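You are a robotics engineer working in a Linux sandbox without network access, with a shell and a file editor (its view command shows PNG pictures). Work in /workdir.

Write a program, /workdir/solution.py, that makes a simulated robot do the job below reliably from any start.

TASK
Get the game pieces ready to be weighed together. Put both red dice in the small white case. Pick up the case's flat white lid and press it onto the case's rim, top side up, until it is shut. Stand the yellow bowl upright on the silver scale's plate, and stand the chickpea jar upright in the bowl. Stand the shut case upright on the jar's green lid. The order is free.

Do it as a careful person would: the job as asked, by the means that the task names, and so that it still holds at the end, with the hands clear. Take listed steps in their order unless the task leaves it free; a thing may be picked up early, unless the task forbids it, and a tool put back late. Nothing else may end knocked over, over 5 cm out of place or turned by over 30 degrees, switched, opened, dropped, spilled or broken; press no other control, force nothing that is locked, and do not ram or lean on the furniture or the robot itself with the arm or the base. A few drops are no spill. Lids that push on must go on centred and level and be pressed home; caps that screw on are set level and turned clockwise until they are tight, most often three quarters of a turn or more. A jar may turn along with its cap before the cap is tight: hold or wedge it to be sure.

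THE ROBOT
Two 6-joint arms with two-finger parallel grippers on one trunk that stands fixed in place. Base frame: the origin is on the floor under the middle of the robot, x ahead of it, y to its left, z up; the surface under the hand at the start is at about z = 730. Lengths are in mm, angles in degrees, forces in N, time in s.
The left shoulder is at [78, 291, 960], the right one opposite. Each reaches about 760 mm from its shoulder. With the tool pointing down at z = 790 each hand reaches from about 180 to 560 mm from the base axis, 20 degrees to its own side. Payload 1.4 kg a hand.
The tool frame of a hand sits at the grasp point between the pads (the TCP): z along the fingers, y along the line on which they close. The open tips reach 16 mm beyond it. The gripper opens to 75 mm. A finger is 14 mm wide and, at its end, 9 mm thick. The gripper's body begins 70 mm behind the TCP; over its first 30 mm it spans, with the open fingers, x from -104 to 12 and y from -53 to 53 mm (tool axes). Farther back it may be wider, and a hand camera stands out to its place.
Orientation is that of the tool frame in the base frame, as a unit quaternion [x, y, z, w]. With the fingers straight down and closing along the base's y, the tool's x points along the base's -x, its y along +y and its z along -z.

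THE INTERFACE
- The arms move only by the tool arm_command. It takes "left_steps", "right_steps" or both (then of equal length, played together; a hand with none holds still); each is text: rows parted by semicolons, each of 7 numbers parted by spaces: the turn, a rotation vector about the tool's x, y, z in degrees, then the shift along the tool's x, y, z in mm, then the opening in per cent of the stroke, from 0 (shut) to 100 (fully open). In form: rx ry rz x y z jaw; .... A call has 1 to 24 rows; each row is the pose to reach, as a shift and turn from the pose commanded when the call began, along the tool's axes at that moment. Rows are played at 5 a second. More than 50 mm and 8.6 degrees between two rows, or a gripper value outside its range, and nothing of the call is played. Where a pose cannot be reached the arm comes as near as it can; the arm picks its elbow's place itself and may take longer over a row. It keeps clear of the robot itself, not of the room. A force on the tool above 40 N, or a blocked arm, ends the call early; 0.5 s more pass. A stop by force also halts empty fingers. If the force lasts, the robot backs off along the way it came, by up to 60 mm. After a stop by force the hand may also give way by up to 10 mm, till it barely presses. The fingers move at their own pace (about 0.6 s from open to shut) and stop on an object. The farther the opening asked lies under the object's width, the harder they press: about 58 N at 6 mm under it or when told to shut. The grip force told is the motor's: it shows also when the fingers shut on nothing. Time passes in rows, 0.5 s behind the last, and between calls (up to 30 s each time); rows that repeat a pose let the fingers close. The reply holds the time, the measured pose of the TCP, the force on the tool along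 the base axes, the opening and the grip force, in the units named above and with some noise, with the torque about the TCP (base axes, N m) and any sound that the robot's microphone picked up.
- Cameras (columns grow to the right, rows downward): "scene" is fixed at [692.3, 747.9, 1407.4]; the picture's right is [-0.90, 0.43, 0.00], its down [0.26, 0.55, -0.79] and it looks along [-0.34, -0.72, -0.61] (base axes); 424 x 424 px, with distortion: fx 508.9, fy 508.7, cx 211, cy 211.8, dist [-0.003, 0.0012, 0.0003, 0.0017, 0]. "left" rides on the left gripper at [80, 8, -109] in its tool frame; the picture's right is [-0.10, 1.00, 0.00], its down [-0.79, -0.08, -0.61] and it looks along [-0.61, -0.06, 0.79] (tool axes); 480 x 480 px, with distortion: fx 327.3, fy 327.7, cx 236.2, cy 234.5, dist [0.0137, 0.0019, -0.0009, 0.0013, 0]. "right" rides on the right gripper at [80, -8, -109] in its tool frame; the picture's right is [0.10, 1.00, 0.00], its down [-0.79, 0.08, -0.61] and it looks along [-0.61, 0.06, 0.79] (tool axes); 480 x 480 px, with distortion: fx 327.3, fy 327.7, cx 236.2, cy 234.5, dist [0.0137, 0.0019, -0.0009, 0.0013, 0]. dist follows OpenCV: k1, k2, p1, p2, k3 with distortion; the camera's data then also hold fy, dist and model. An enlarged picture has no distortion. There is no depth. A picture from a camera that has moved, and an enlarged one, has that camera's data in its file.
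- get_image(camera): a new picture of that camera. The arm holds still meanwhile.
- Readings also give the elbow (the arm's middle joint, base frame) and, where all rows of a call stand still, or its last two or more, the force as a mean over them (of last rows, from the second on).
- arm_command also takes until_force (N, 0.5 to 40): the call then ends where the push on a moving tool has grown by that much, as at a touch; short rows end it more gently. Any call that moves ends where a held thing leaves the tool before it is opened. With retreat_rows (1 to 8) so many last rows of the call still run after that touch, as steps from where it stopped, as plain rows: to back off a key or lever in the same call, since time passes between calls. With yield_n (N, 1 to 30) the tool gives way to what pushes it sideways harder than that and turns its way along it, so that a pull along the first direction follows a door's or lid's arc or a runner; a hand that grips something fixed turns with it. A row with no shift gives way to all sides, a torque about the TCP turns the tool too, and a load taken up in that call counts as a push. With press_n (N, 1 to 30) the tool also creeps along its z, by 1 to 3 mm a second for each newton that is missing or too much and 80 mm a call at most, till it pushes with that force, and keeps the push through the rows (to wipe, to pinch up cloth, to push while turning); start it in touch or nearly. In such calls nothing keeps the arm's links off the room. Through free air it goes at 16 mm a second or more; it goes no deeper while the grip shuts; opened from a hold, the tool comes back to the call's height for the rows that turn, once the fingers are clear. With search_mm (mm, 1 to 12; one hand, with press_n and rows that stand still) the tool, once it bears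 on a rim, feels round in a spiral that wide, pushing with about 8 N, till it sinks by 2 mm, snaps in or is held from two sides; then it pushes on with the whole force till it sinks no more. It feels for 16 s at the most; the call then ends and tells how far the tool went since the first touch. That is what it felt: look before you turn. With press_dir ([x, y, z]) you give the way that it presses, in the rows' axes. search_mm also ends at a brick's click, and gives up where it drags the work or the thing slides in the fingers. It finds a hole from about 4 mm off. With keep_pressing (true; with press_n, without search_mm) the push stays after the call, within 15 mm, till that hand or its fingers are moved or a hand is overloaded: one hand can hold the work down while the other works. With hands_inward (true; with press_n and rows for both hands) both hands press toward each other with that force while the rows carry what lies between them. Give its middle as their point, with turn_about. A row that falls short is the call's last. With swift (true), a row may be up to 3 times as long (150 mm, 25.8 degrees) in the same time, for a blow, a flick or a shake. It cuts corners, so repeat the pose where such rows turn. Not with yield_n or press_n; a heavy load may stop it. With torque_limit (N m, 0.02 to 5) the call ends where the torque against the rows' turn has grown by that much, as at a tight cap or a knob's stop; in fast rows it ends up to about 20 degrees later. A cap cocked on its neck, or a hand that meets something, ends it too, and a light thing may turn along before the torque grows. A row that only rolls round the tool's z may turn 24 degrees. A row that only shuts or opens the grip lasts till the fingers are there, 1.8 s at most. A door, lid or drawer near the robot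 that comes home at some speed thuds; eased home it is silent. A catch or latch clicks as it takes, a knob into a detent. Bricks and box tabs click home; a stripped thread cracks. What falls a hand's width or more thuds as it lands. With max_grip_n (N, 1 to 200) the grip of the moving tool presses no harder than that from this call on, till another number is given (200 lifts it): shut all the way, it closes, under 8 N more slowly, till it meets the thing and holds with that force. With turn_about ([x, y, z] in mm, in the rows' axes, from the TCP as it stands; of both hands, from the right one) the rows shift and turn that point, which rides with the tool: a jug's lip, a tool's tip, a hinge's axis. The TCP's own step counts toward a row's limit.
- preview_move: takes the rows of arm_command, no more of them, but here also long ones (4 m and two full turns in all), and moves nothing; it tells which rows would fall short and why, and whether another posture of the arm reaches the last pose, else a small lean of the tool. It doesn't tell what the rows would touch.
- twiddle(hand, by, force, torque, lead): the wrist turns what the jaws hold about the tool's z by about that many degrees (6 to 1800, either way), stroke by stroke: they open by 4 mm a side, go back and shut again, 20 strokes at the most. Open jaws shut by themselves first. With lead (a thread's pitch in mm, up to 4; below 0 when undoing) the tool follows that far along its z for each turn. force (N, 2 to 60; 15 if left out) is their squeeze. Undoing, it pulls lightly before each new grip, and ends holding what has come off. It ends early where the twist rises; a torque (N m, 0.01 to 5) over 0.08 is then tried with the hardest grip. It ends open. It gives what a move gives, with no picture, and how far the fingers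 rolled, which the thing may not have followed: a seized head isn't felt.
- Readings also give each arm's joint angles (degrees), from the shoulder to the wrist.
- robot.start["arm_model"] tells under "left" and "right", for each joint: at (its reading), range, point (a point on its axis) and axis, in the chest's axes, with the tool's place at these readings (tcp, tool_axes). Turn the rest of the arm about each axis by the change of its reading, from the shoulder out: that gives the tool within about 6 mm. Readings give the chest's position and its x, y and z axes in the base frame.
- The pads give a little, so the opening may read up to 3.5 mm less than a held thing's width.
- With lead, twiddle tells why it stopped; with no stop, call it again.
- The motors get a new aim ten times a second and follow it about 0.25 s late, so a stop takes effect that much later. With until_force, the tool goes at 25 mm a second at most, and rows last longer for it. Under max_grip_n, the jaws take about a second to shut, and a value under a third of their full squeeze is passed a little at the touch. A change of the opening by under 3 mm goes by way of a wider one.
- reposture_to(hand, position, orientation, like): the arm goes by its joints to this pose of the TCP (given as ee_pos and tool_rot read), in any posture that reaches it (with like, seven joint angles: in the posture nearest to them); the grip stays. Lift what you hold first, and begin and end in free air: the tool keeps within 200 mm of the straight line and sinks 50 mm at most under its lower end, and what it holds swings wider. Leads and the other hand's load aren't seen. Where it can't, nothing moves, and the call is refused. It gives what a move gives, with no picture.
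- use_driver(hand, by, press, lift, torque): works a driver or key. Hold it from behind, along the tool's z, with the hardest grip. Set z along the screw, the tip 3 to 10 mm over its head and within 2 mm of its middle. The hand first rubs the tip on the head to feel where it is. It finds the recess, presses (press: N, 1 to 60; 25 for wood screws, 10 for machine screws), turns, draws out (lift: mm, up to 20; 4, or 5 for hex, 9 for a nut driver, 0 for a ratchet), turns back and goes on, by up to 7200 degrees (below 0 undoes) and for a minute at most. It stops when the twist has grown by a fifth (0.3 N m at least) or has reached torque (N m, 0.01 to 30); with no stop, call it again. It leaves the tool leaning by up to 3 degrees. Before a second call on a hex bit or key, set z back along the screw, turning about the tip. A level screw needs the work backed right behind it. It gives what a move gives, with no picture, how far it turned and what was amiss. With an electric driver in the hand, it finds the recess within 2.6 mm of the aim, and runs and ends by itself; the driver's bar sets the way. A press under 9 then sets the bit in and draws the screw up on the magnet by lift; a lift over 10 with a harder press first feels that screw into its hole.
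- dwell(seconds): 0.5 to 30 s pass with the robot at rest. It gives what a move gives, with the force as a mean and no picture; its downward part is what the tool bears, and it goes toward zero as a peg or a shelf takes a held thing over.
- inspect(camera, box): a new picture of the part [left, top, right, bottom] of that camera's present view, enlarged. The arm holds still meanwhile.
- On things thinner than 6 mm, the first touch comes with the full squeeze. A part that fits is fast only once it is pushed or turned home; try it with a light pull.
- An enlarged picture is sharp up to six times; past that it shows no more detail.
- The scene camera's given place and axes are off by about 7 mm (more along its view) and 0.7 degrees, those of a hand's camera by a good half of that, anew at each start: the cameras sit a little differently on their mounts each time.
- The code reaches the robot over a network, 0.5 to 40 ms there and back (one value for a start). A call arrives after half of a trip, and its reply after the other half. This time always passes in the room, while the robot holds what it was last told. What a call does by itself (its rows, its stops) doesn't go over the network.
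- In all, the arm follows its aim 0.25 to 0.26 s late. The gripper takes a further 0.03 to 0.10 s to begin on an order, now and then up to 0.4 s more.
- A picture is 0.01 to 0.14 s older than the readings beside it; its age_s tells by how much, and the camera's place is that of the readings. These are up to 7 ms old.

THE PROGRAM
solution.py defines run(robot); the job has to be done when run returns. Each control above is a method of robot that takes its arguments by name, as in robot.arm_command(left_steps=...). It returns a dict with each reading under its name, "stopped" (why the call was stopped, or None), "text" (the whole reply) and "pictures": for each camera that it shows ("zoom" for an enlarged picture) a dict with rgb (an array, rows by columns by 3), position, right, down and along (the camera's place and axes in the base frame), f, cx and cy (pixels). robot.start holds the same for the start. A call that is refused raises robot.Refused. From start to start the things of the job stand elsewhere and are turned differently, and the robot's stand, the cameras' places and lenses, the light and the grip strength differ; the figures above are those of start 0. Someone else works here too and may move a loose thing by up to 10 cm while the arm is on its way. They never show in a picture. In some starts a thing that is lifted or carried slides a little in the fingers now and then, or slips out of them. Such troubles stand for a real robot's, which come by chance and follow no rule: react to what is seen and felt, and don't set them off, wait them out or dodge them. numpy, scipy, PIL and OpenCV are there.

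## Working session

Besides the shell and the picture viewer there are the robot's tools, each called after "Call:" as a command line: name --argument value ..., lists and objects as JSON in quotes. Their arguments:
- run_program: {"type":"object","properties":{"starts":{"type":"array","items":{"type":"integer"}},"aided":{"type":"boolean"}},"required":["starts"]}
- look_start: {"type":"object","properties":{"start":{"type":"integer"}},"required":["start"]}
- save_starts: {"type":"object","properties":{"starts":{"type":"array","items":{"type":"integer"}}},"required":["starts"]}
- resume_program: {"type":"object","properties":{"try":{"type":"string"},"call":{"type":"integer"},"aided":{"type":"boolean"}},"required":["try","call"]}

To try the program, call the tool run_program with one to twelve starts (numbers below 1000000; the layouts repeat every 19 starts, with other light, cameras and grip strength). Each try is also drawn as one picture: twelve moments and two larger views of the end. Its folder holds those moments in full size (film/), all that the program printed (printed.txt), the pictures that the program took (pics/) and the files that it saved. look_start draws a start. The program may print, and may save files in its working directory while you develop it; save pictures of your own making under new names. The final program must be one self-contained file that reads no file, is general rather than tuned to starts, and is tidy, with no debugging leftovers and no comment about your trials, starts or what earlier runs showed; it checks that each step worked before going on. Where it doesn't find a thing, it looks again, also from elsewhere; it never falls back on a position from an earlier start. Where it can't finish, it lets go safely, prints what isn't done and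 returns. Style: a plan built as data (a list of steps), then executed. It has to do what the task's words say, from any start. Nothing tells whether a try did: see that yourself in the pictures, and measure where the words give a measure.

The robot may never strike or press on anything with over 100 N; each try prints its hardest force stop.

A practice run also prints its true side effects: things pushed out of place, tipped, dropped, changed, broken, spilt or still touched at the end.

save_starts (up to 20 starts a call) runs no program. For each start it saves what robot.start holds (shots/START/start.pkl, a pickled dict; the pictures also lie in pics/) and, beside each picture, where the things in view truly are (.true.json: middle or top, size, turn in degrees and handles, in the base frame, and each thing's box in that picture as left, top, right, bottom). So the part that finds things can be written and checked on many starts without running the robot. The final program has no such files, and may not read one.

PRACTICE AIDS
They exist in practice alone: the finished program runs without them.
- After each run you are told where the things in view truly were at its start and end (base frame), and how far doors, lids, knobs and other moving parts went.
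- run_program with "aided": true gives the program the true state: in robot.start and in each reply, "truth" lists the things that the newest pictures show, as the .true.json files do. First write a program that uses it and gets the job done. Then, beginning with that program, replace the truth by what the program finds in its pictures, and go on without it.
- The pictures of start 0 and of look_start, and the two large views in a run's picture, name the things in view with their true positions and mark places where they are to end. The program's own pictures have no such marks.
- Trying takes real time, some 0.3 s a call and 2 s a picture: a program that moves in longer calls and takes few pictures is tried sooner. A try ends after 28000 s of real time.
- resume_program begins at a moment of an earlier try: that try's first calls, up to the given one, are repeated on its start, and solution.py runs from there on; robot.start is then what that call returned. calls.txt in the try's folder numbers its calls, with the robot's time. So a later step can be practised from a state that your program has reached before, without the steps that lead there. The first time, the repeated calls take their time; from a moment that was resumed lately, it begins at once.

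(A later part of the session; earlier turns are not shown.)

Call:
run_program --starts '[149,111,134,152,154,155,156,158,159,160,161,162]'

```text
start 149: the program ran to its end; ended at 394 s after 297 calls; force stops 0; side effects: none; picture: runs/033_start149/film.png
truly, at the start (base frame, mm): dice middle [211.0, -37.0, 738.0], turned -32.0 degrees; small case middle [320.0, -84.0, 765.0], turned 56.0 degrees; dice middle [424.0, -69.0, 738.0], turned -119.0 degrees; bowl middle [463.0, -339.0, 758.0], turned -117.0 degrees; kitchen scale pan top [591.0, -126.0, 748.0], turned -135.0 degrees; chickpea jar middle [550.0, 153.0, 784.0], turned -124.0 degrees; chickpea jar lid middle [550.0, 153.0, 834.0], turned -124.0 degrees; small case lid middle [445.0, 49.0, 735.0], turned -135.0 degrees; kitchen scale tare button middle [479.0, -91.0, 749.0], slid to -0.0 (shut 0.0, open 2.0); kitchen scale middle [578.0, -113.0, 739.0], turned -135.0 degrees
truly, at the end (base frame, mm): small case middle [599.0, -127.0, 902.0], turned 17.0 degrees; bowl middle [593.0, -126.0, 776.0], turned -68.0 degrees; chickpea jar middle [596.0, -127.0, 809.0], turned -148.0 degrees; chickpea jar lid middle [596.0, -127.0, 859.0], turned -148.0 degrees
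truly, parts that move: kitchen scale tare button slides from 0 (shut) to 2 (open) mm: -0 at the start, -0 to -0 on the way, -0 at the end
put the first die in the case
put the second die in the case
press the lid onto the case
stand the bowl on the scale
stand the jar in the bowl
stand the case on the jar
the job is done

start 111: the program ran to its end; ended at 364 s after 311 calls; force stops 0; side effects: none; picture: runs/033_start111/film.png
truly, at the start (base frame, mm): dice middle [211.0, -37.0, 738.0], turned -32.0 degrees; small case middle [320.0, -84.0, 765.0], turned 56.0 degrees; dice middle [424.0, -69.0, 738.0], turned -119.0 degrees; bowl middle [463.0, -339.0, 758.0], turned -117.0 degrees; kitchen scale pan top [591.0, -126.0, 748.0], turned -135.0 degrees; chickpea jar middle [550.0, 153.0, 784.0], turned -124.0 degrees; chickpea jar lid middle [550.0, 153.0, 834.0], turned -124.0 degrees; small case lid middle [445.0, 50.0, 735.0], turned -135.0 degrees; kitchen scale tare button middle [479.0, -91.0, 749.0], slid to -0.0 (shut 0.0, open 2.0); kitchen scale middle [578.0, -113.0, 739.0], turned -135.0 degrees
truly, at the end (base frame, mm): dice middle [594.0, -121.0, 894.0], turned -50.0 degrees; small case middle [598.0, -119.0, 902.0], turned 16.0 degrees; dice middle [593.0, -116.0, 878.0], turned -66.0 degrees; bowl middle [593.0, -123.0, 776.0], turned -54.0 degrees; chickpea jar middle [597.0, -121.0, 809.0], turned -149.0 degrees; chickpea jar lid middle [597.0, -121.0, 859.0], turned -149.0 degrees
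truly, parts that move: kitchen scale tare button slides from 0 (shut) to 2 (open) mm: -0 at the start, -0 to -0 on the way, -0 at the end
put the first die in the case
  trouble: the fingers did not get round the die 1
put the first die in the case
put the second die in the case
press the lid onto the case
stand the bowl on the scale
stand the jar in the bowl
stand the case on the jar
the job is done

start 134: the program ran to its end; ended at 381 s after 281 calls; force stops 0; side effects: none; picture: runs/033_start134/film.png
truly, at the start (base frame, mm): dice middle [447.0, -85.0, 738.0], turned 146.0 degrees; small case middle [416.0, -215.0, 765.0], turned 162.0 degrees; dice middle [479.0, -16.0, 738.0], turned -151.0 degrees; bowl middle [550.0, -281.0, 758.0], turned 25.0 degrees; kitchen scale pan top [647.0, -21.0, 748.0], turned -90.0 degrees; chickpea jar middle [418.0, 277.0, 784.0], turned 75.0 degrees; chickpea jar lid middle [418.0, 277.0, 834.0], turned 75.0 degrees; small case lid middle [420.0, 0.0, 735.0], turned -90.0 degrees; kitchen scale tare button middle [543.0, -76.0, 749.0], slid to -0.0 (shut 0.0, open 2.0); kitchen scale middle [629.0, -21.0, 739.0], turned -90.0 degrees
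truly, at the end (base frame, mm): small case middle [648.0, -17.0, 902.0], turned -149.0 degrees; bowl middle [648.0, -19.0, 776.0], turned 19.0 degrees; chickpea jar middle [649.0, -19.0, 809.0], turned 76.0 degrees; chickpea jar lid middle [649.0, -19.0, 859.0], turned 76.0 degrees
truly, parts that move: kitchen scale tare button slides from 0 (shut) to 2 (open) mm: -0 at the start, -0 to -0 on the way, -0 at the end
put the first die in the case
put the second die in the case
press the lid onto the case
stand the bowl on the scale
stand the jar in the bowl
stand the case on the jar
the job is done

start 152: the program ran to its end; ended at 383 s after 291 calls; force stops 0; side effects: none; picture: runs/033_start152/film.png
truly, at the start (base frame, mm): dice middle [227.0, 29.0, 738.0], turned -3.0 degrees; small case middle [392.0, -15.0, 765.0], turned 104.0 degrees; dice middle [419.0, 227.0, 738.0], turned 85.0 degrees; bowl middle [511.0, -261.0, 758.0], turned -19.0 degrees; kitchen scale pan top [648.0, -68.0, 748.0], turned -135.0 degrees; chickpea jar middle [631.0, 216.0, 784.0], turned -16.0 degrees; chickpea jar lid middle [631.0, 216.0, 834.0], turned -16.0 degrees; small case lid middle [503.0, 107.0, 735.0], turned -135.0 degrees; kitchen scale tare button middle [536.0, -34.0, 749.0], slid to -0.0 (shut 0.0, open 2.0); kitchen scale middle [636.0, -56.0, 739.0], turned -135.0 degrees
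truly, at the end (base frame, mm): small case middle [651.0, -69.0, 902.0], turned 28.0 degrees; bowl middle [649.0, -66.0, 776.0], turned 71.0 degrees; kitchen scale pan top [648.0, -68.0, 748.0], turned -135.0 degrees; chickpea jar middle [652.0, -68.0, 809.0], turned -50.0 degrees; chickpea jar lid middle [652.0, -68.0, 859.0], turned -50.0 degrees
truly, parts that move: kitchen scale tare button slides from 0 (shut) to 2 (open) mm: -0 at the start, -0 to -0 on the way, -0 at the end
put the first die in the case
put the second die in the case
press the lid onto the case
stand the bowl on the scale
stand the jar in the bowl
stand the case on the jar
the job is done

start 154: the program ran to its end; ended at 361 s after 290 calls; force stops 0; side effects: none; picture: runs/033_start154/film.png
truly, at the start (base frame, mm): dice middle [378.0, -119.0, 738.0], turned 159.0 degrees; small case middle [324.0, -57.0, 765.0], turned 17.0 degrees; dice middle [279.0, 55.0, 738.0], turned 111.0 degrees; bowl middle [453.0, -367.0, 758.0], turned 41.0 degrees; kitchen scale pan top [572.0, -145.0, 748.0], turned -135.0 degrees; chickpea jar middle [462.0, 138.0, 784.0], turned 108.0 degrees; chickpea jar lid middle [462.0, 138.0, 834.0], turned 108.0 degrees; small case lid middle [426.0, 30.0, 735.0], turned -135.0 degrees; kitchen scale tare button middle [460.0, -110.0, 749.0], slid to -0.0 (shut 0.0, open 2.0); kitchen scale middle [559.0, -132.0, 739.0], turned -135.0 degrees
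truly, at the end (base frame, mm): small case middle [578.0, -143.0, 902.0], turned -78.0 degrees; bowl middle [571.0, -146.0, 776.0], turned 30.0 degrees; kitchen scale pan top [572.0, -145.0, 748.0], turned -135.0 degrees; chickpea jar middle [573.0, -144.0, 809.0], turned 81.0 degrees; chickpea jar lid middle [573.0, -144.0, 859.0], turned 81.0 degrees; small case lid middle [578.0, -143.0, 937.0], turned 102.0 degrees
truly, parts that move: kitchen scale tare button slides from 0 (shut) to 2 (open) mm: -0 at the start, -0 to -0 on the way, -0 at the end
put the first die in the case
  trouble: the die 1 is not where it was
put the first die in the case
put the second die in the case
press the lid onto the case
stand the bowl on the scale
stand the jar in the bowl
stand the case on the jar
the job is done

start 155: the program ran to its end; ended at 372 s after 274 calls; force stops 0; side effects: none; picture: runs/033_start155/film.png
truly, at the start (base frame, mm): dice middle [430.0, -49.0, 738.0], turned -94.0 degrees; small case middle [387.0, -28.0, 765.0], turned 31.0 degrees; dice middle [542.0, 229.0, 738.0], turned -114.0 degrees; bowl middle [528.0, -289.0, 758.0], turned -14.0 degrees; kitchen scale pan top [680.0, -37.0, 748.0], turned -135.0 degrees; chickpea jar middle [759.0, 219.0, 784.0], turned 116.0 degrees; chickpea jar lid middle [759.0, 219.0, 834.0], turned 116.0 degrees; small case lid middle [535.0, 139.0, 735.0], turned -135.0 degrees; kitchen scale tare button middle [568.0, -2.0, 749.0], slid to -0.0 (shut 0.0, open 2.0)
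truly, at the end (base frame, mm): small case middle [681.0, -41.0, 902.0], turned 24.0 degrees; bowl middle [676.0, -40.0, 776.0], turned -2.0 degrees; kitchen scale pan top [680.0, -37.0, 748.0], turned -135.0 degrees; chickpea jar middle [679.0, -42.0, 809.0], turned 96.0 degrees; chickpea jar lid middle [679.0, -42.0, 859.0], turned 96.0 degrees
truly, parts that move: kitchen scale tare button slides from 0 (shut) to 2 (open) mm: -0 at the start, -0 to -0 on the way, -0 at the end
put the first die in the case
put the second die in the case
press the lid onto the case
stand the bowl on the scale
stand the jar in the bowl
stand the case on the jar
the job is done

start 156: the program ran to its end; ended at 358 s after 268 calls; force stops 0; side effects: none; picture: runs/033_start156/film.png
truly, at the start (base frame, mm): dice middle [317.0, -65.0, 738.0], turned 2.0 degrees; small case middle [418.0, -25.0, 765.0], turned 76.0 degrees; dice middle [284.0, -26.0, 738.0], turned -169.0 degrees; bowl middle [448.0, -190.0, 758.0], turned -21.0 degrees; kitchen scale pan top [629.0, -88.0, 748.0], turned -135.0 degrees; chickpea jar middle [664.0, 285.0, 784.0], turned -85.0 degrees; chickpea jar lid middle [664.0, 285.0, 834.0], turned -85.0 degrees; small case lid middle [484.0, 88.0, 735.0], turned -135.0 degrees; kitchen scale tare button middle [517.0, -53.0, 749.0], slid to -0.0 (shut 0.0, open 2.0)
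truly, at the end (base frame, mm): small case middle [636.0, -87.0, 902.0], turned 15.0 degrees; bowl middle [633.0, -88.0, 776.0], turned 39.0 degrees; kitchen scale pan top [629.0, -88.0, 748.0], turned -135.0 degrees; chickpea jar middle [631.0, -88.0, 809.0], turned -121.0 degrees; chickpea jar lid middle [631.0, -88.0, 859.0], turned -121.0 degrees
truly, parts that move: kitchen scale tare button slides from 0 (shut) to 2 (open) mm: -0 at the start, -0 to -0 on the way, -0 at the end
put the first die in the case
put the second die in the case
press the lid onto the case
stand the bowl on the scale
stand the jar in the bowl
stand the case on the jar
the job is done

start 158: the program ran to its end; ended at 393 s after 313 calls; force stops 0; side effects: none; picture: runs/033_start158/film.png
truly, at the start (base frame, mm): dice middle [190.0, -87.0, 738.0], turned -41.0 degrees; small case middle [389.0, 81.0, 765.0], turned -140.0 degrees; dice middle [399.0, 11.0, 738.0], turned 19.0 degrees; bowl middle [372.0, -329.0, 758.0], turned 151.0 degrees; kitchen scale pan top [598.0, -132.0, 748.0], turned -135.0 degrees; chickpea jar middle [547.0, 154.0, 784.0], turned 177.0 degrees; chickpea jar lid middle [547.0, 154.0, 834.0], turned 177.0 degrees; small case lid middle [452.0, 43.0, 735.0], turned -135.0 degrees; kitchen scale tare button middle [485.0, -97.0, 749.0], slid to -0.0 (shut 0.0, open 2.0); kitchen scale middle [585.0, -119.0, 739.0], turned -135.0 degrees
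truly, at the end (base frame, mm): small case middle [597.0, -126.0, 902.0], turned -164.0 degrees; bowl middle [598.0, -128.0, 776.0], turned -151.0 degrees; kitchen scale pan top [598.0, -132.0, 748.0], turned -135.0 degrees; chickpea jar middle [594.0, -128.0, 809.0], turned 159.0 degrees; chickpea jar lid middle [594.0, -128.0, 859.0], turned 159.0 degrees
truly, parts that move: kitchen scale tare button slides from 0 (shut) to 2 (open) mm: -0 at the start, -0 to -0 on the way, -0 at the end
put the first die in the case
put the second die in the case
press the lid onto the case
stand the bowl on the scale
stand the jar in the bowl
stand the case on the jar
the job is done

start 159: the program ran to its end; ended at 351 s after 269 calls; force stops 0; side effects: none; picture: runs/033_start159/film.png
truly, at the start (base frame, mm): dice middle [215.0, -120.0, 738.0], turned -105.0 degrees; small case middle [346.0, -30.0, 765.0], turned 20.0 degrees; dice middle [373.0, 45.0, 738.0], turned -160.0 degrees; bowl middle [383.0, -261.0, 758.0], turned 111.0 degrees; kitchen scale pan top [567.0, -102.0, 748.0], turned -135.0 degrees; chickpea jar middle [632.0, 83.0, 784.0], turned -111.0 degrees; chickpea jar lid middle [632.0, 83.0, 834.0], turned -111.0 degrees; small case lid middle [421.0, 74.0, 735.0], turned -135.0 degrees; kitchen scale tare button middle [455.0, -67.0, 749.0], slid to -0.0 (shut 0.0, open 2.0); kitchen scale middle [554.0, -89.0, 739.0], turned -135.0 degrees
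truly, at the end (base frame, mm): small case middle [571.0, -101.0, 902.0], turned 18.0 degrees; bowl middle [565.0, -101.0, 776.0], turned 156.0 degrees; kitchen scale pan top [567.0, -102.0, 748.0], turned -135.0 degrees; chickpea jar middle [569.0, -103.0, 809.0], turned -136.0 degrees; chickpea jar lid middle [569.0, -103.0, 859.0], turned -136.0 degrees
truly, parts that move: kitchen scale tare button slides from 0 (shut) to 2 (open) mm: -0 at the start, -0 to -0 on the way, -0 at the end
put the first die in the case
put the second die in the case
press the lid onto the case
stand the bowl on the scale
stand the jar in the bowl
stand the case on the jar
the job is done

start 160: the program ran to its end; ended at 311 s after 256 calls; force stops 0; side effects: none; picture: runs/033_start160/film.png
truly, at the start (base frame, mm): dice middle [251.0, -331.0, 738.0], turned 46.0 degrees; small case middle [399.0, -258.0, 765.0], turned 172.0 degrees; dice middle [364.0, -326.0, 738.0], turned -130.0 degrees; bowl middle [284.0, -533.0, 758.0], turned -66.0 degrees; kitchen scale pan top [485.0, -507.0, 748.0], turned -180.0 degrees; chickpea jar middle [678.0, -184.0, 784.0], turned 93.0 degrees; chickpea jar lid middle [678.0, -184.0, 834.0], turned 93.0 degrees; kitchen scale tare button middle [430.0, -403.0, 749.0], slid to -0.0 (shut 0.0, open 2.0); kitchen scale middle [485.0, -489.0, 739.0], turned -180.0 degrees; small case lid middle [506.0, -280.0, 735.0], turned -180.0 degrees
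truly, at the end (base frame, mm): small case middle [489.0, -509.0, 902.0], turned 157.0 degrees; bowl middle [486.0, -506.0, 776.0], turned -44.0 degrees; kitchen scale pan top [485.0, -507.0, 748.0], turned -180.0 degrees; chickpea jar middle [489.0, -508.0, 809.0], turned 53.0 degrees; chickpea jar lid middle [489.0, -508.0, 859.0], turned 53.0 degrees; small case lid middle [489.0, -509.0, 937.0], turned 157.0 degrees; kitchen scale tare button middle [430.0, -403.0, 749.0], slid to -0.0 (shut 0.0, open 2.0); kitchen scale middle [485.0, -489.0, 739.0], turned -180.0 degrees
truly, parts that move: kitchen scale tare button slides from 0 (shut) to 2 (open) mm: -0 at the start, -0 to -0 on the way, -0 at the end
put the first die in the case
put the second die in the case
press the lid onto the case
stand the bowl on the scale
stand the jar in the bowl
stand the case on the jar
the job is done

start 161: the program ran to its end; ended at 324 s after 269 calls; force stops 0; side effects: none; picture: runs/033_start161/film.png
truly, at the start (base frame, mm): dice middle [377.0, -160.0, 738.0], turned -32.0 degrees; small case middle [467.0, -202.0, 765.0], turned -20.0 degrees; dice middle [533.0, -185.0, 738.0], turned -41.0 degrees; bowl middle [188.0, -518.0, 758.0], turned -77.0 degrees; kitchen scale pan top [539.0, -507.0, 748.0], turned -180.0 degrees; chickpea jar middle [716.0, -175.0, 784.0], turned 64.0 degrees; chickpea jar lid middle [716.0, -175.0, 834.0], turned 64.0 degrees; kitchen scale tare button middle [484.0, -403.0, 749.0], slid to -0.0 (shut 0.0, open 2.0); kitchen scale middle [539.0, -489.0, 739.0], turned -180.0 degrees; small case lid middle [560.0, -280.0, 735.0], turned -180.0 degrees
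truly, at the end (base frame, mm): small case middle [548.0, -507.0, 902.0], turned -21.0 degrees; bowl middle [543.0, -508.0, 776.0], turned -26.0 degrees; kitchen scale pan top [539.0, -507.0, 748.0], turned -180.0 degrees; chickpea jar middle [547.0, -507.0, 809.0], turned 26.0 degrees; chickpea jar lid middle [547.0, -507.0, 859.0], turned 26.0 degrees; small case lid middle [548.0, -507.0, 937.0], turned 159.0 degrees; kitchen scale tare button middle [484.0, -403.0, 749.0], slid to -0.0 (shut 0.0, open 2.0); kitchen scale middle [539.0, -489.0, 739.0], turned -180.0 degrees
truly, parts that move: kitchen scale tare button slides from 0 (shut) to 2 (open) mm: -0 at the start, -0 to -0 on the way, -0 at the end
put the first die in the case
  trouble: the die 1 is not where it was
put the first die in the case
put the second die in the case
press the lid onto the case
stand the bowl on the scale
stand the jar in the bowl
stand the case on the jar
the job is done

start 162: the program ran to its end; ended at 373 s after 290 calls; force stops 0; side effects: none; picture: runs/033_start162/film.png
truly, at the start (base frame, mm): dice middle [362.0, -39.0, 738.0], turned -152.0 degrees; small case middle [409.0, -171.0, 765.0], turned 26.0 degrees; dice middle [278.0, -121.0, 738.0], turned -131.0 degrees; bowl middle [649.0, -185.0, 758.0], turned 8.0 degrees; kitchen scale pan top [607.0, 3.0, 748.0], turned -90.0 degrees; chickpea jar middle [472.0, 169.0, 784.0], turned -74.0 degrees; chickpea jar lid middle [472.0, 169.0, 834.0], turned -74.0 degrees; small case lid middle [380.0, 24.0, 735.0], turned -90.0 degrees; kitchen scale tare button middle [503.0, -52.0, 749.0], slid to -0.0 (shut 0.0, open 2.0); kitchen scale middle [589.0, 3.0, 739.0], turned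 -90.0 degrees
truly, at the end (base frame, mm): small case middle [601.0, 6.0, 902.0], turned 32.0 degrees; bowl middle [609.0, 3.0, 776.0], turned 16.0 degrees; kitchen scale pan top [607.0, 3.0, 748.0], turned -90.0 degrees; chickpea jar middle [606.0, 5.0, 809.0], turned -92.0 degrees; chickpea jar lid middle [606.0, 5.0, 859.0], turned -92.0 degrees
truly, parts that move: kitchen scale tare button slides from 0 (shut) to 2 (open) mm: -0 at the start, -0 to -0 on the way, -0 at the end
put the first die in the case
put the second die in the case
press the lid onto the case
stand the bowl on the scale
stand the jar in the bowl
stand the case on the jar
the job is done
```

```bash
cd /workdir; grep -c HUNCH runs/033_*/debug.txt | tr '\n' ' '; echo; head -42 runs/033_start149/debug.txt | cut -c1-160; echo ....; grep -n -B14 -A3 "did not get round" runs/033_start111/debug.txt | cut -c1-160; grep -h "ODD\|HEARD.*\(thud\|pop\|crack\)" runs/033_*/debug.txt | head
```

```text
runs/033_start111/debug.txt:1 runs/033_start134/debug.txt:2 runs/033_start149/debug.txt:2 runs/033_start152/debug.txt:0 runs/033_start154/debug.txt:0 runs/033_start155/debug.txt:0 runs/033_start156/debug.txt:0 runs/033_start158/debug.txt:0 runs/033_start159/debug.txt:0 runs/033_start160/debug.txt:0 runs/033_start161/debug.txt:0 runs/033_start162/debug.txt:1 
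   #-1 s 
   #0 s search bowl+0.83/1.0/2
found bowl scene [ 463.4 -321.   730. ] 
   #1 s search jar+0.78/1.0/6
found jar scene [558.4 162.8 730. ] 
   #2 s search scale-0.46/1.0/-1 search scale-0.52/1.0/-1
   #3 s search scale-0.37/1.0/-1 search scale-0.33/1.0/-1
   #4 s search scale-0.34/1.0/-1 search scale-0.38/1.0/-1
   #5 s search case+0.72/1.0/7
   #6 s search case-0.49/1.0/-1
   #7 s search case-0.41/0.6/-1
found case scene [437.7 987.  730. ] HUNCH
   #8 s search lid-0.50/1.0/-1
   #9 s search lid-0.17/1.0/-1
   #10 s search die 1+1.00/1.0/10 search die 1-0.57/1.0/-1 search die 1+1.00/1.0/4 search die 1+1.00/1.0/1
found die 1 scene [429.5 -57.2 730. ] 
   #11 s search die 2+0.94/1.0/12 search die 2-0.60/1.0/-1 search die 2+0.94/1.0/3 search die 2+0.94/1.0/2
found die 2 scene [217.7 -22.2 730. ] 
   #12 s bowl+0.84/1.0/4 jar+0.65/1.0/3 case+0.76/1.0/1
   #13 s search scale-0.40/1.0/-1 search scale-0.48/1.0/-1
   #14 s search scale-0.51/1.0/-1 search scale-0.45/1.0/-1
   #15 s search scale-0.50/1.0/-1 search scale+0.87/1.0/3
found scale scene [579.2 -96.  730. ] 
   #16 s search case-0.45/0.6/-1
   #17 s search case-0.57/1.0/-1
   #18 s search case-0.48/0.6/-1
   #19 s search case-0.47/0.6/-1
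   #20 s search case-0.50/1.0/-1
   #21 s search case-0.49/0.6/-1
   #22 s search lid-0.50/1.0/-1
   #23 s search lid-0.17/1.0/-1
   #24 s search lid-0.57/0.5/-1
   #25 l die 1-0.00/0.6/-1 die 2+0.82/1.0/10
   #26 l search case+0.82/1.0/4
found case left [323.6 -79.7 730. ] 
   #27 l search lid+0.78/1.0/0
found lid left [450.4  54.5 730. ] HUNCH
   #28 r bowl+0.69/0.8/2 jar+0.77/0.5/3 case+0.80/1.0/2 lid+0.88/1.0/3 die 1+0.80/1.0/3 scale+0.97/0.4/4
   #29 l jar+0.73/0.5/1 case+0.80/1.0/4 lid+0.81/1.0/0 die 2+0.50/1.0/1 scale+0.62/0.4/3
   #30 r bowl+0.73/0.8/1 case+0.80/1.0/1 lid+0.87/1.0/2 die 1+1.00/1.0/2 scale+0.99/0.3/1
   #31 s bowl+0.84/1.0/2 jar+0.65/1.0/3 case+0.73/1.0/2 lid+0.70/1.0/1 scale+0.81/1.0/2
put the first die in the case
....
20-   #11 s search lid+0.78/1.0/0
21-   #12 s search lid-0.00/0.4/-1
22-   #13 s search lid+0.78/1.0/0
23-   #14 l bowl+1.00/0.3/1 jar+0.81/0.5/3 case+0.89/1.0/3 lid+0.82/1.0/2 die 2+0.75/1.0/6 scale+0.63/0.5/4
24-   #15 l jar+0.75/0.5/3 case+0.88/1.0/2 lid+0.82/1.0/1 die 2+0.71/1.0/4 scale+0.63/0.5/3
25-   #16 r bowl+0.85/0.8/2 jar+0.79/0.3/3 case+0.76/1.0/3 lid+0.87/1.0/3 die 1+0.67/1.0/3 scale+0.91/0.5/4
26-   #17 s bowl+0.95/1.0/5 jar+0.89/1.0/1 case+0.88/1.0/1 lid+0.72/1.0/0 scale+0.94/0.9/2
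27-put the first die in the case
28-pick die 1 right [428.8  31.5 752.5  30.6  -0.   30.   -0. ]
29-   #18 r case+0.85/0.6/6 lid+0.65/0.5/1 die 1+0.93/1.0/11 scale+0.78/0.7/8
30-   #19 r die 1+0.91/1.0/3
31-   #20 r case+0.71/0.3/0 lid+0.96/0.3/2 die 1+0.94/1.0/3 scale+0.78/0.6/3
32-   #21 r die 1+0.71/1.0/2
33-  at grasp [ -3.   -1.3 -11.6   0.3   0.9  -0.2] [-7.3 -3.2  8.4]
34:  trouble: the fingers did not get round the die 1
35-   #22 s bowl+0.87/0.4/3 jar+0.88/1.0/1 case+0.74/1.0/3 lid+0.72/1.0/0 scale+0.91/0.9/2
36-put the first die in the case
37-pick die 1 right [432.7  32.1 752.5 -59.7  -0.   30.   -0. ]
```

View /workdir/runs/033_start149/film.png

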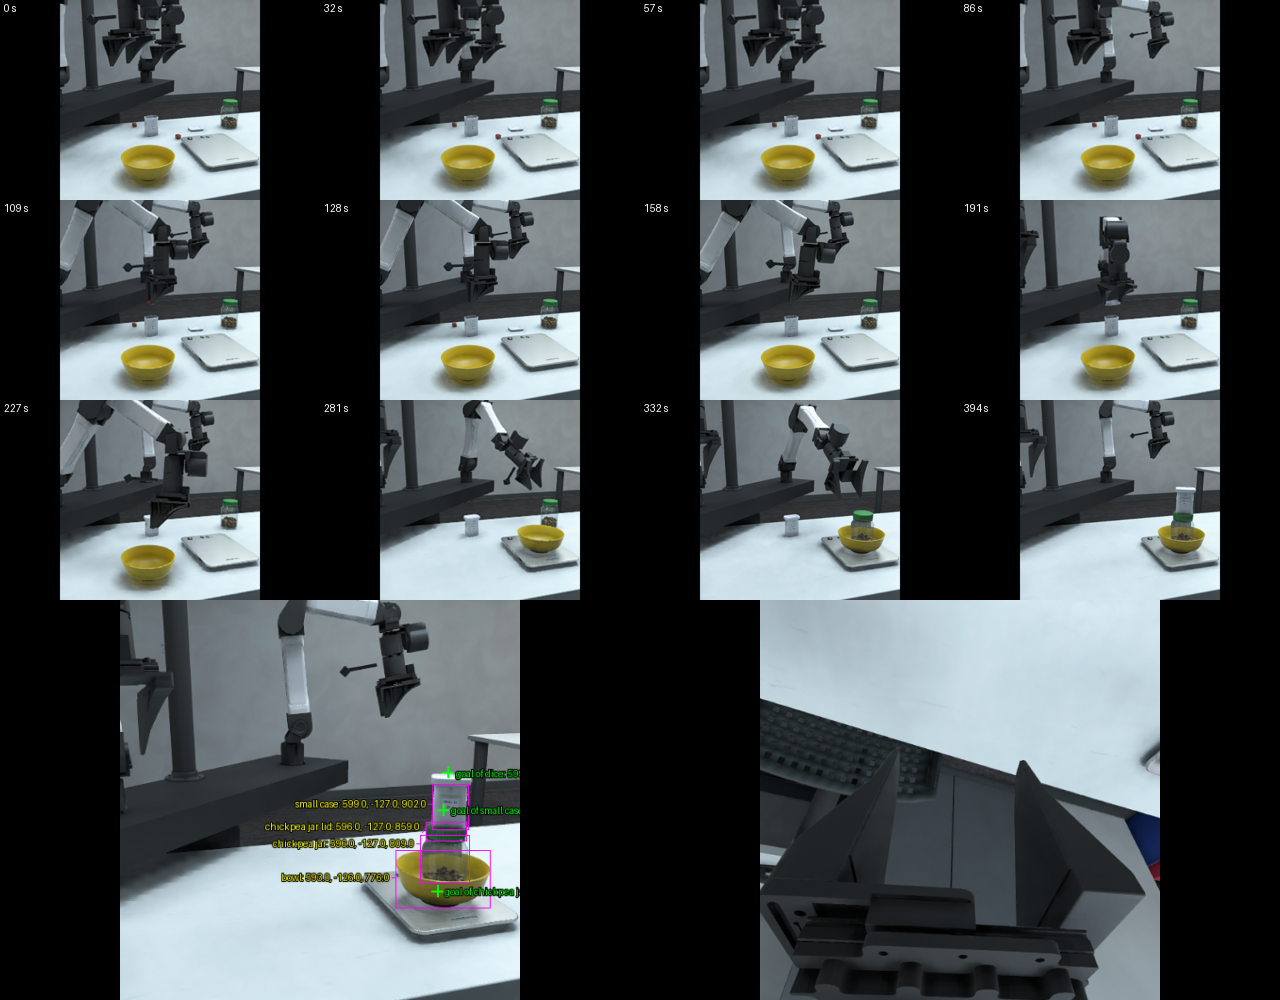

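Call:
run_program --starts '[163,164,165,166,167,168,169,170,171,172,173,174]'

```text
start 163: the program ran to its end; ended at 450 s after 337 calls; force stops 0; side effects: none; picture: runs/034_start163/film.png
truly, at the start (base frame, mm): dice middle [413.0, -124.0, 738.0], turned 162.0 degrees; small case middle [363.0, -148.0, 765.0], turned -40.0 degrees; dice middle [340.0, -25.0, 738.0], turned -100.0 degrees; bowl middle [415.0, -385.0, 758.0], turned -93.0 degrees; kitchen scale pan top [648.0, -183.0, 748.0], turned -135.0 degrees; chickpea jar middle [473.0, 93.0, 784.0], turned -125.0 degrees; chickpea jar lid middle [473.0, 93.0, 834.0], turned -126.0 degrees; small case lid middle [503.0, -8.0, 735.0], turned -135.0 degrees; kitchen scale tare button middle [536.0, -148.0, 749.0], slid to -0.0 (shut 0.0, open 2.0); kitchen scale middle [636.0, -170.0, 739.0], turned -135.0 degrees
truly, at the end (base frame, mm): small case middle [653.0, -188.0, 902.0], turned -83.0 degrees; bowl middle [650.0, -183.0, 776.0], turned 3.0 degrees; chickpea jar middle [652.0, -186.0, 809.0], turned -51.0 degrees; chickpea jar lid middle [652.0, -186.0, 859.0], turned -51.0 degrees
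truly, parts that move: kitchen scale tare button slides from 0 (shut) to 2 (open) mm: -0 at the start, -0 to -0 on the way, -0 at the end
put the first die in the case
put the second die in the case
press the lid onto the case
stand the bowl on the scale
stand the jar in the bowl
  trouble: stopped in row 8 (right hand): the held thing left the tool; the commanded pose is now the measured one
stand the jar in the bowl
  trouble: the jar needed another grip
stand the jar in the bowl
stand the case on the jar
the job is done

start 164: the program ran to its end; ended at 344 s after 275 calls; force stops 0; side effects: none; picture: runs/034_start164/film.png
truly, at the start (base frame, mm): dice middle [380.0, -38.0, 738.0], turned 73.0 degrees; small case middle [351.0, -100.0, 765.0], turned -133.0 degrees; dice middle [320.0, -47.0, 738.0], turned -143.0 degrees; bowl middle [395.0, -247.0, 758.0], turned -40.0 degrees; kitchen scale pan top [569.0, -148.0, 748.0], turned -135.0 degrees; chickpea jar middle [597.0, 223.0, 784.0], turned -114.0 degrees; chickpea jar lid middle [597.0, 223.0, 834.0], turned -115.0 degrees; small case lid middle [423.0, 27.0, 735.0], turned -135.0 degrees; kitchen scale tare button middle [456.0, -114.0, 749.0], slid to -0.0 (shut 0.0, open 2.0); kitchen scale middle [556.0, -136.0, 739.0], turned -135.0 degrees
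truly, at the end (base frame, mm): small case middle [573.0, -151.0, 902.0], turned -162.0 degrees; bowl middle [570.0, -148.0, 776.0], turned -7.0 degrees; kitchen scale pan top [569.0, -148.0, 748.0], turned -135.0 degrees; chickpea jar middle [571.0, -152.0, 809.0], turned -159.0 degrees; chickpea jar lid middle [571.0, -152.0, 859.0], turned -159.0 degrees; small case lid middle [573.0, -151.0, 937.0], turned -162.0 degrees
truly, parts that move: kitchen scale tare button slides from 0 (shut) to 2 (open) mm: -0 at the start, -0 to -0 on the way, -0 at the end
put the first die in the case
put the second die in the case
press the lid onto the case
stand the bowl on the scale
stand the jar in the bowl
stand the case on the jar
the job is done

start 165: the program ran to its end; ended at 386 s after 304 calls; force stops 0; side effects: none; picture: runs/034_start165/film.png
truly, at the start (base frame, mm): dice middle [569.0, 93.0, 738.0], turned -67.0 degrees; small case middle [489.0, 23.0, 765.0], turned -127.0 degrees; dice middle [523.0, 300.0, 738.0], turned 150.0 degrees; bowl middle [390.0, -171.0, 758.0], turned -62.0 degrees; kitchen scale pan top [724.0, 7.0, 748.0], turned -135.0 degrees; chickpea jar middle [742.0, 325.0, 784.0], turned 96.0 degrees; chickpea jar lid middle [742.0, 325.0, 834.0], turned 96.0 degrees; small case lid middle [578.0, 182.0, 735.0], turned -135.0 degrees; kitchen scale tare button middle [612.0, 42.0, 749.0], slid to -0.0 (shut 0.0, open 2.0)
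truly, at the end (base frame, mm): small case middle [700.0, 17.0, 902.0], turned -152.0 degrees; bowl middle [696.0, 17.0, 776.0], turned -53.0 degrees; chickpea jar middle [700.0, 17.0, 809.0], turned 70.0 degrees; chickpea jar lid middle [700.0, 17.0, 859.0], turned 70.0 degrees
truly, parts that move: kitchen scale tare button slides from 0 (shut) to 2 (open) mm: -0 at the start, -0 to -0 on the way, -0 at the end
put the first die in the case
put the second die in the case
press the lid onto the case
stand the bowl on the scale
stand the jar in the bowl
stand the case on the jar
the job is done

start 166: the program ran to its end; ended at 336 s after 269 calls; force stops 0; side effects: none; picture: runs/034_start166/film.png
truly, at the start (base frame, mm): dice middle [472.0, -109.0, 738.0], turned -103.0 degrees; small case middle [417.0, 17.0, 765.0], turned 37.0 degrees; dice middle [394.0, 77.0, 738.0], turned -127.0 degrees; bowl middle [453.0, -311.0, 758.0], turned 130.0 degrees; kitchen scale pan top [712.0, -176.0, 748.0], turned -135.0 degrees; chickpea jar middle [626.0, 121.0, 784.0], turned 90.0 degrees; chickpea jar lid middle [626.0, 121.0, 834.0], turned 90.0 degrees; small case lid middle [566.0, -1.0, 735.0], turned -135.0 degrees; kitchen scale tare button middle [600.0, -141.0, 749.0], slid to -0.0 (shut 0.0, open 2.0)
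truly, at the end (base frame, mm): small case middle [719.0, -173.0, 902.0], turned 15.0 degrees; bowl middle [713.0, -174.0, 776.0], turned -176.0 degrees; kitchen scale pan top [712.0, -176.0, 748.0], turned -135.0 degrees; chickpea jar middle [716.0, -172.0, 809.0], turned 67.0 degrees; chickpea jar lid middle [716.0, -172.0, 859.0], turned 67.0 degrees
truly, parts that move: kitchen scale tare button slides from 0 (shut) to 2 (open) mm: -0 at the start, -0 to -0 on the way, -0 at the end
put the first die in the case
put the second die in the case
press the lid onto the case
stand the bowl on the scale
stand the jar in the bowl
stand the case on the jar
the job is done

start 167: the program ran to its end; ended at 565 s after 453 calls; force stops 0; side effects: none; picture: runs/034_start167/film.png
truly, at the start (base frame, mm): dice middle [379.0, 20.0, 738.0], turned -128.0 degrees; small case middle [402.0, -32.0, 765.0], turned -120.0 degrees; dice middle [477.0, 54.0, 738.0], turned 9.0 degrees; bowl middle [472.0, -193.0, 758.0], turned -79.0 degrees; kitchen scale pan top [690.0, -27.0, 748.0], turned -135.0 degrees; chickpea jar middle [551.0, 292.0, 784.0], turned -26.0 degrees; chickpea jar lid middle [551.0, 292.0, 834.0], turned -26.0 degrees; small case lid middle [544.0, 149.0, 735.0], turned -135.0 degrees; kitchen scale tare button middle [578.0, 8.0, 749.0], slid to -0.0 (shut 0.0, open 2.0)
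truly, at the end (base frame, mm): small case middle [419.0, -45.0, 765.0], turned -121.0 degrees; bowl middle [682.0, -28.0, 776.0], turned -42.0 degrees; kitchen scale pan top [690.0, -27.0, 748.0], turned -135.0 degrees; chickpea jar middle [679.0, -26.0, 809.0], turned -51.0 degrees; chickpea jar lid middle [679.0, -26.0, 859.0], turned -51.0 degrees
truly, parts that move: kitchen scale tare button slides from 0 (shut) to 2 (open) mm: -0 at the start, -0 to -0 on the way, -0 at the end
put the first die in the case
put the second die in the case
press the lid onto the case
  trouble: a pose is out of reach
press the lid onto the case
  trouble: a pose is out of reach
press the lid onto the case
  trouble: a pose is out of reach
press the lid onto the case
  trouble: a pose is out of reach
press the lid onto the case
  trouble: the lid can't get there as it is held
press the lid onto the case
  trouble: the lid is not where it was
stand the bowl on the scale
  trouble: a pose is out of reach
  trouble: a pose is out of reach
stand the bowl on the scale
stand the jar in the bowl
not done: press the lid onto the case; stand the case on the jar

start 168: the program ran to its end; ended at 346 s after 282 calls; force stops 0; side effects: none; picture: runs/034_start168/film.png
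truly, at the start (base frame, mm): dice middle [211.0, -37.0, 738.0], turned -32.0 degrees; small case middle [320.0, -84.0, 765.0], turned 56.0 degrees; dice middle [424.0, -69.0, 738.0], turned -119.0 degrees; bowl middle [463.0, -339.0, 758.0], turned -117.0 degrees; kitchen scale pan top [591.0, -126.0, 748.0], turned -135.0 degrees; chickpea jar middle [550.0, 153.0, 784.0], turned -124.0 degrees; chickpea jar lid middle [550.0, 153.0, 834.0], turned -124.0 degrees; small case lid middle [445.0, 50.0, 735.0], turned -135.0 degrees; kitchen scale tare button middle [479.0, -91.0, 749.0], slid to -0.0 (shut 0.0, open 2.0); kitchen scale middle [578.0, -113.0, 739.0], turned -135.0 degrees
truly, at the end (base frame, mm): small case middle [597.0, -131.0, 902.0], turned 15.0 degrees; bowl middle [592.0, -128.0, 776.0], turned -70.0 degrees; kitchen scale pan top [591.0, -126.0, 748.0], turned -135.0 degrees; chickpea jar middle [594.0, -132.0, 809.0], turned -153.0 degrees; chickpea jar lid middle [594.0, -132.0, 859.0], turned -153.0 degrees
truly, parts that move: kitchen scale tare button slides from 0 (shut) to 2 (open) mm: -0 at the start, -0 to -0 on the way, -0 at the end
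put the first die in the case
put the second die in the case
press the lid onto the case
stand the bowl on the scale
stand the jar in the bowl
stand the case on the jar
the job is done

start 169: the program ran to its end; ended at 354 s after 281 calls; force stops 0; side effects: none; picture: runs/034_start169/film.png
truly, at the start (base frame, mm): dice middle [397.0, -42.0, 738.0], turned -159.0 degrees; small case middle [364.0, 38.0, 765.0], turned 122.0 degrees; dice middle [416.0, 195.0, 738.0], turned 171.0 degrees; bowl middle [368.0, -243.0, 758.0], turned 15.0 degrees; kitchen scale pan top [658.0, -59.0, 748.0], turned -135.0 degrees; chickpea jar middle [620.0, 268.0, 784.0], turned -39.0 degrees; chickpea jar lid middle [620.0, 268.0, 834.0], turned -39.0 degrees; small case lid middle [512.0, 116.0, 735.0], turned -135.0 degrees; kitchen scale tare button middle [545.0, -25.0, 749.0], slid to -0.0 (shut 0.0, open 2.0); kitchen scale middle [645.0, -47.0, 739.0], turned -135.0 degrees
truly, at the end (base frame, mm): small case middle [659.0, -57.0, 903.0], turned 26.0 degrees; bowl middle [659.0, -58.0, 776.0], turned 2.0 degrees; kitchen scale pan top [658.0, -59.0, 748.0], turned -135.0 degrees; chickpea jar middle [663.0, -60.0, 810.0], turned -68.0 degrees; chickpea jar lid middle [662.0, -59.0, 860.0], turned -68.0 degrees
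truly, parts that move: kitchen scale tare button slides from 0 (shut) to 2 (open) mm: -0 at the start, -0 to -0 on the way, -0 at the end
put the first die in the case
put the second die in the case
press the lid onto the case
stand the bowl on the scale
stand the jar in the bowl
stand the case on the jar
the job is done

start 170: the program ran to its end; ended at 689 s after 572 calls; force stops 0; side effects: none; picture: runs/034_start170/film.png
truly, at the start (base frame, mm): dice middle [383.0, 57.0, 738.0], turned -177.0 degrees; small case middle [418.0, -2.0, 765.0], turned 14.0 degrees; dice middle [537.0, 180.0, 738.0], turned 132.0 degrees; bowl middle [580.0, -249.0, 758.0], turned -112.0 degrees; kitchen scale pan top [736.0, -51.0, 748.0], turned -135.0 degrees; chickpea jar middle [778.0, 279.0, 784.0], turned 139.0 degrees; chickpea jar lid middle [778.0, 279.0, 834.0], turned 139.0 degrees; small case lid middle [590.0, 124.0, 735.0], turned -135.0 degrees; kitchen scale tare button middle [624.0, -17.0, 749.0], slid to -0.0 (shut 0.0, open 2.0)
truly, at the end (base frame, mm): small case middle [712.0, -59.0, 902.0], turned -64.0 degrees; bowl middle [711.0, -60.0, 776.0], turned -110.0 degrees; chickpea jar middle [714.0, -57.0, 809.0], turned 97.0 degrees; chickpea jar lid middle [714.0, -57.0, 859.0], turned 97.0 degrees
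truly, parts that move: kitchen scale tare button slides from 0 (shut) to 2 (open) mm: -0 at the start, -0 to -0 on the way, -0 at the end
put the first die in the case
put the second die in the case
press the lid onto the case
stand the bowl on the scale
stand the jar in the bowl
  trouble: the jar needed another grip
stand the jar in the bowl
stand the case on the jar
the job is done

start 171: the program ran to its end; ended at 437 s after 340 calls; force stops 0; side effects: none; picture: runs/034_start171/film.png
truly, at the start (base frame, mm): dice middle [227.0, 29.0, 738.0], turned -3.0 degrees; small case middle [392.0, -15.0, 765.0], turned 104.0 degrees; dice middle [419.0, 227.0, 738.0], turned 85.0 degrees; bowl middle [511.0, -261.0, 758.0], turned -19.0 degrees; kitchen scale pan top [648.0, -68.0, 748.0], turned -135.0 degrees; chickpea jar middle [631.0, 216.0, 784.0], turned -16.0 degrees; chickpea jar lid middle [631.0, 216.0, 834.0], turned -16.0 degrees; small case lid middle [503.0, 107.0, 735.0], turned -135.0 degrees; kitchen scale tare button middle [536.0, -34.0, 749.0], slid to -0.0 (shut 0.0, open 2.0); kitchen scale middle [636.0, -56.0, 739.0], turned -135.0 degrees
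truly, at the end (base frame, mm): small case middle [641.0, -73.0, 902.0], turned 25.0 degrees; bowl middle [645.0, -69.0, 776.0], turned -70.0 degrees; kitchen scale pan top [648.0, -68.0, 748.0], turned -135.0 degrees; chickpea jar middle [648.0, -71.0, 809.0], turned -48.0 degrees; chickpea jar lid middle [648.0, -71.0, 859.0], turned -48.0 degrees
truly, parts that move: kitchen scale tare button slides from 0 (shut) to 2 (open) mm: -0 at the start, -0 to -0 on the way, -0 at the end
put the first die in the case
  trouble: the die 1 is not where it was
put the first die in the case
put the second die in the case
press the lid onto the case
stand the bowl on the scale
stand the jar in the bowl
  trouble: stopped in row 8 (left hand): the held thing left the tool; the commanded pose is now the measured one
stand the jar in the bowl
stand the case on the jar
the job is done

start 172: the program ran to its end; ended at 399 s after 311 calls; force stops 0; side effects: none; picture: runs/034_start172/film.png
truly, at the start (base frame, mm): dice middle [447.0, -85.0, 738.0], turned 146.0 degrees; small case middle [416.0, -215.0, 765.0], turned 162.0 degrees; dice middle [479.0, -16.0, 738.0], turned -151.0 degrees; bowl middle [550.0, -281.0, 758.0], turned 25.0 degrees; kitchen scale pan top [647.0, -21.0, 748.0], turned -90.0 degrees; chickpea jar middle [418.0, 277.0, 784.0], turned 75.0 degrees; chickpea jar lid middle [418.0, 277.0, 834.0], turned 75.0 degrees; small case lid middle [420.0, 0.0, 735.0], turned -90.0 degrees; kitchen scale tare button middle [543.0, -76.0, 749.0], slid to -0.0 (shut 0.0, open 2.0); kitchen scale middle [629.0, -21.0, 739.0], turned -90.0 degrees
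truly, at the end (base frame, mm): small case middle [648.0, -16.0, 902.0], turned -160.0 degrees; bowl middle [650.0, -20.0, 776.0], turned 31.0 degrees; chickpea jar middle [648.0, -19.0, 809.0], turned 71.0 degrees; chickpea jar lid middle [648.0, -19.0, 859.0], turned 71.0 degrees
truly, parts that move: kitchen scale tare button slides from 0 (shut) to 2 (open) mm: -0 at the start, -0 to -0 on the way, -0 at the end
put the first die in the case
  trouble: the die 1 is not where it was
put the first die in the case
put the second die in the case
press the lid onto the case
stand the bowl on the scale
stand the jar in the bowl
stand the case on the jar
  trouble: the case is not where it was
  trouble: a pose is out of reach
stand the case on the jar
the job is done

start 173: the program ran to its end; ended at 342 s after 288 calls; force stops 0; side effects: none; picture: runs/034_start173/film.png
truly, at the start (base frame, mm): dice middle [378.0, -119.0, 738.0], turned 159.0 degrees; small case middle [324.0, -57.0, 765.0], turned 17.0 degrees; dice middle [279.0, 55.0, 738.0], turned 111.0 degrees; bowl middle [453.0, -367.0, 758.0], turned 41.0 degrees; kitchen scale pan top [572.0, -145.0, 748.0], turned -135.0 degrees; chickpea jar middle [462.0, 138.0, 784.0], turned 108.0 degrees; chickpea jar lid middle [462.0, 138.0, 834.0], turned 108.0 degrees; kitchen scale tare button middle [460.0, -110.0, 749.0], slid to -0.0 (shut 0.0, open 2.0); small case lid middle [426.0, 30.0, 735.0], turned -135.0 degrees; kitchen scale middle [559.0, -132.0, 739.0], turned -135.0 degrees
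truly, at the end (base frame, mm): small case middle [564.0, -146.0, 902.0], turned 13.0 degrees; bowl middle [563.0, -145.0, 776.0], turned 31.0 degrees; kitchen scale pan top [572.0, -145.0, 748.0], turned -135.0 degrees; chickpea jar middle [566.0, -144.0, 809.0], turned 84.0 degrees; chickpea jar lid middle [566.0, -144.0, 859.0], turned 84.0 degrees; small case lid middle [564.0, -146.0, 937.0], turned -167.0 degrees
truly, parts that move: kitchen scale tare button slides from 0 (shut) to 2 (open) mm: -0 at the start, -0 to -0 on the way, -0 at the end
put the first die in the case
put the second die in the case
press the lid onto the case
stand the bowl on the scale
stand the jar in the bowl
stand the case on the jar
the job is done

start 174: the program ran to its end; ended at 412 s after 323 calls; force stops 0; side effects: none; picture: runs/034_start174/film.png
truly, at the start (base frame, mm): dice middle [430.0, -49.0, 738.0], turned -94.0 degrees; small case middle [387.0, -28.0, 765.0], turned 31.0 degrees; dice middle [542.0, 229.0, 738.0], turned -114.0 degrees; bowl middle [528.0, -289.0, 758.0], turned -14.0 degrees; kitchen scale pan top [680.0, -37.0, 748.0], turned -135.0 degrees; chickpea jar middle [759.0, 218.0, 784.0], turned 116.0 degrees; chickpea jar lid middle [759.0, 218.0, 834.0], turned 116.0 degrees; small case lid middle [535.0, 139.0, 735.0], turned -135.0 degrees; kitchen scale tare button middle [568.0, -2.0, 749.0], slid to -0.0 (shut 0.0, open 2.0)
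truly, at the end (base frame, mm): small case middle [667.0, -33.0, 902.0], turned 25.0 degrees; bowl middle [674.0, -35.0, 776.0], turned 30.0 degrees; kitchen scale pan top [680.0, -37.0, 748.0], turned -135.0 degrees; chickpea jar middle [672.0, -33.0, 809.0], turned 97.0 degrees; chickpea jar lid middle [672.0, -33.0, 859.0], turned 97.0 degrees
truly, parts that move: kitchen scale tare button slides from 0 (shut) to 2 (open) mm: -0 at the start, -0 to -0 on the way, -0 at the end
put the first die in the case
put the second die in the case
press the lid onto the case
stand the bowl on the scale
stand the jar in the bowl
stand the case on the jar
the job is done
```

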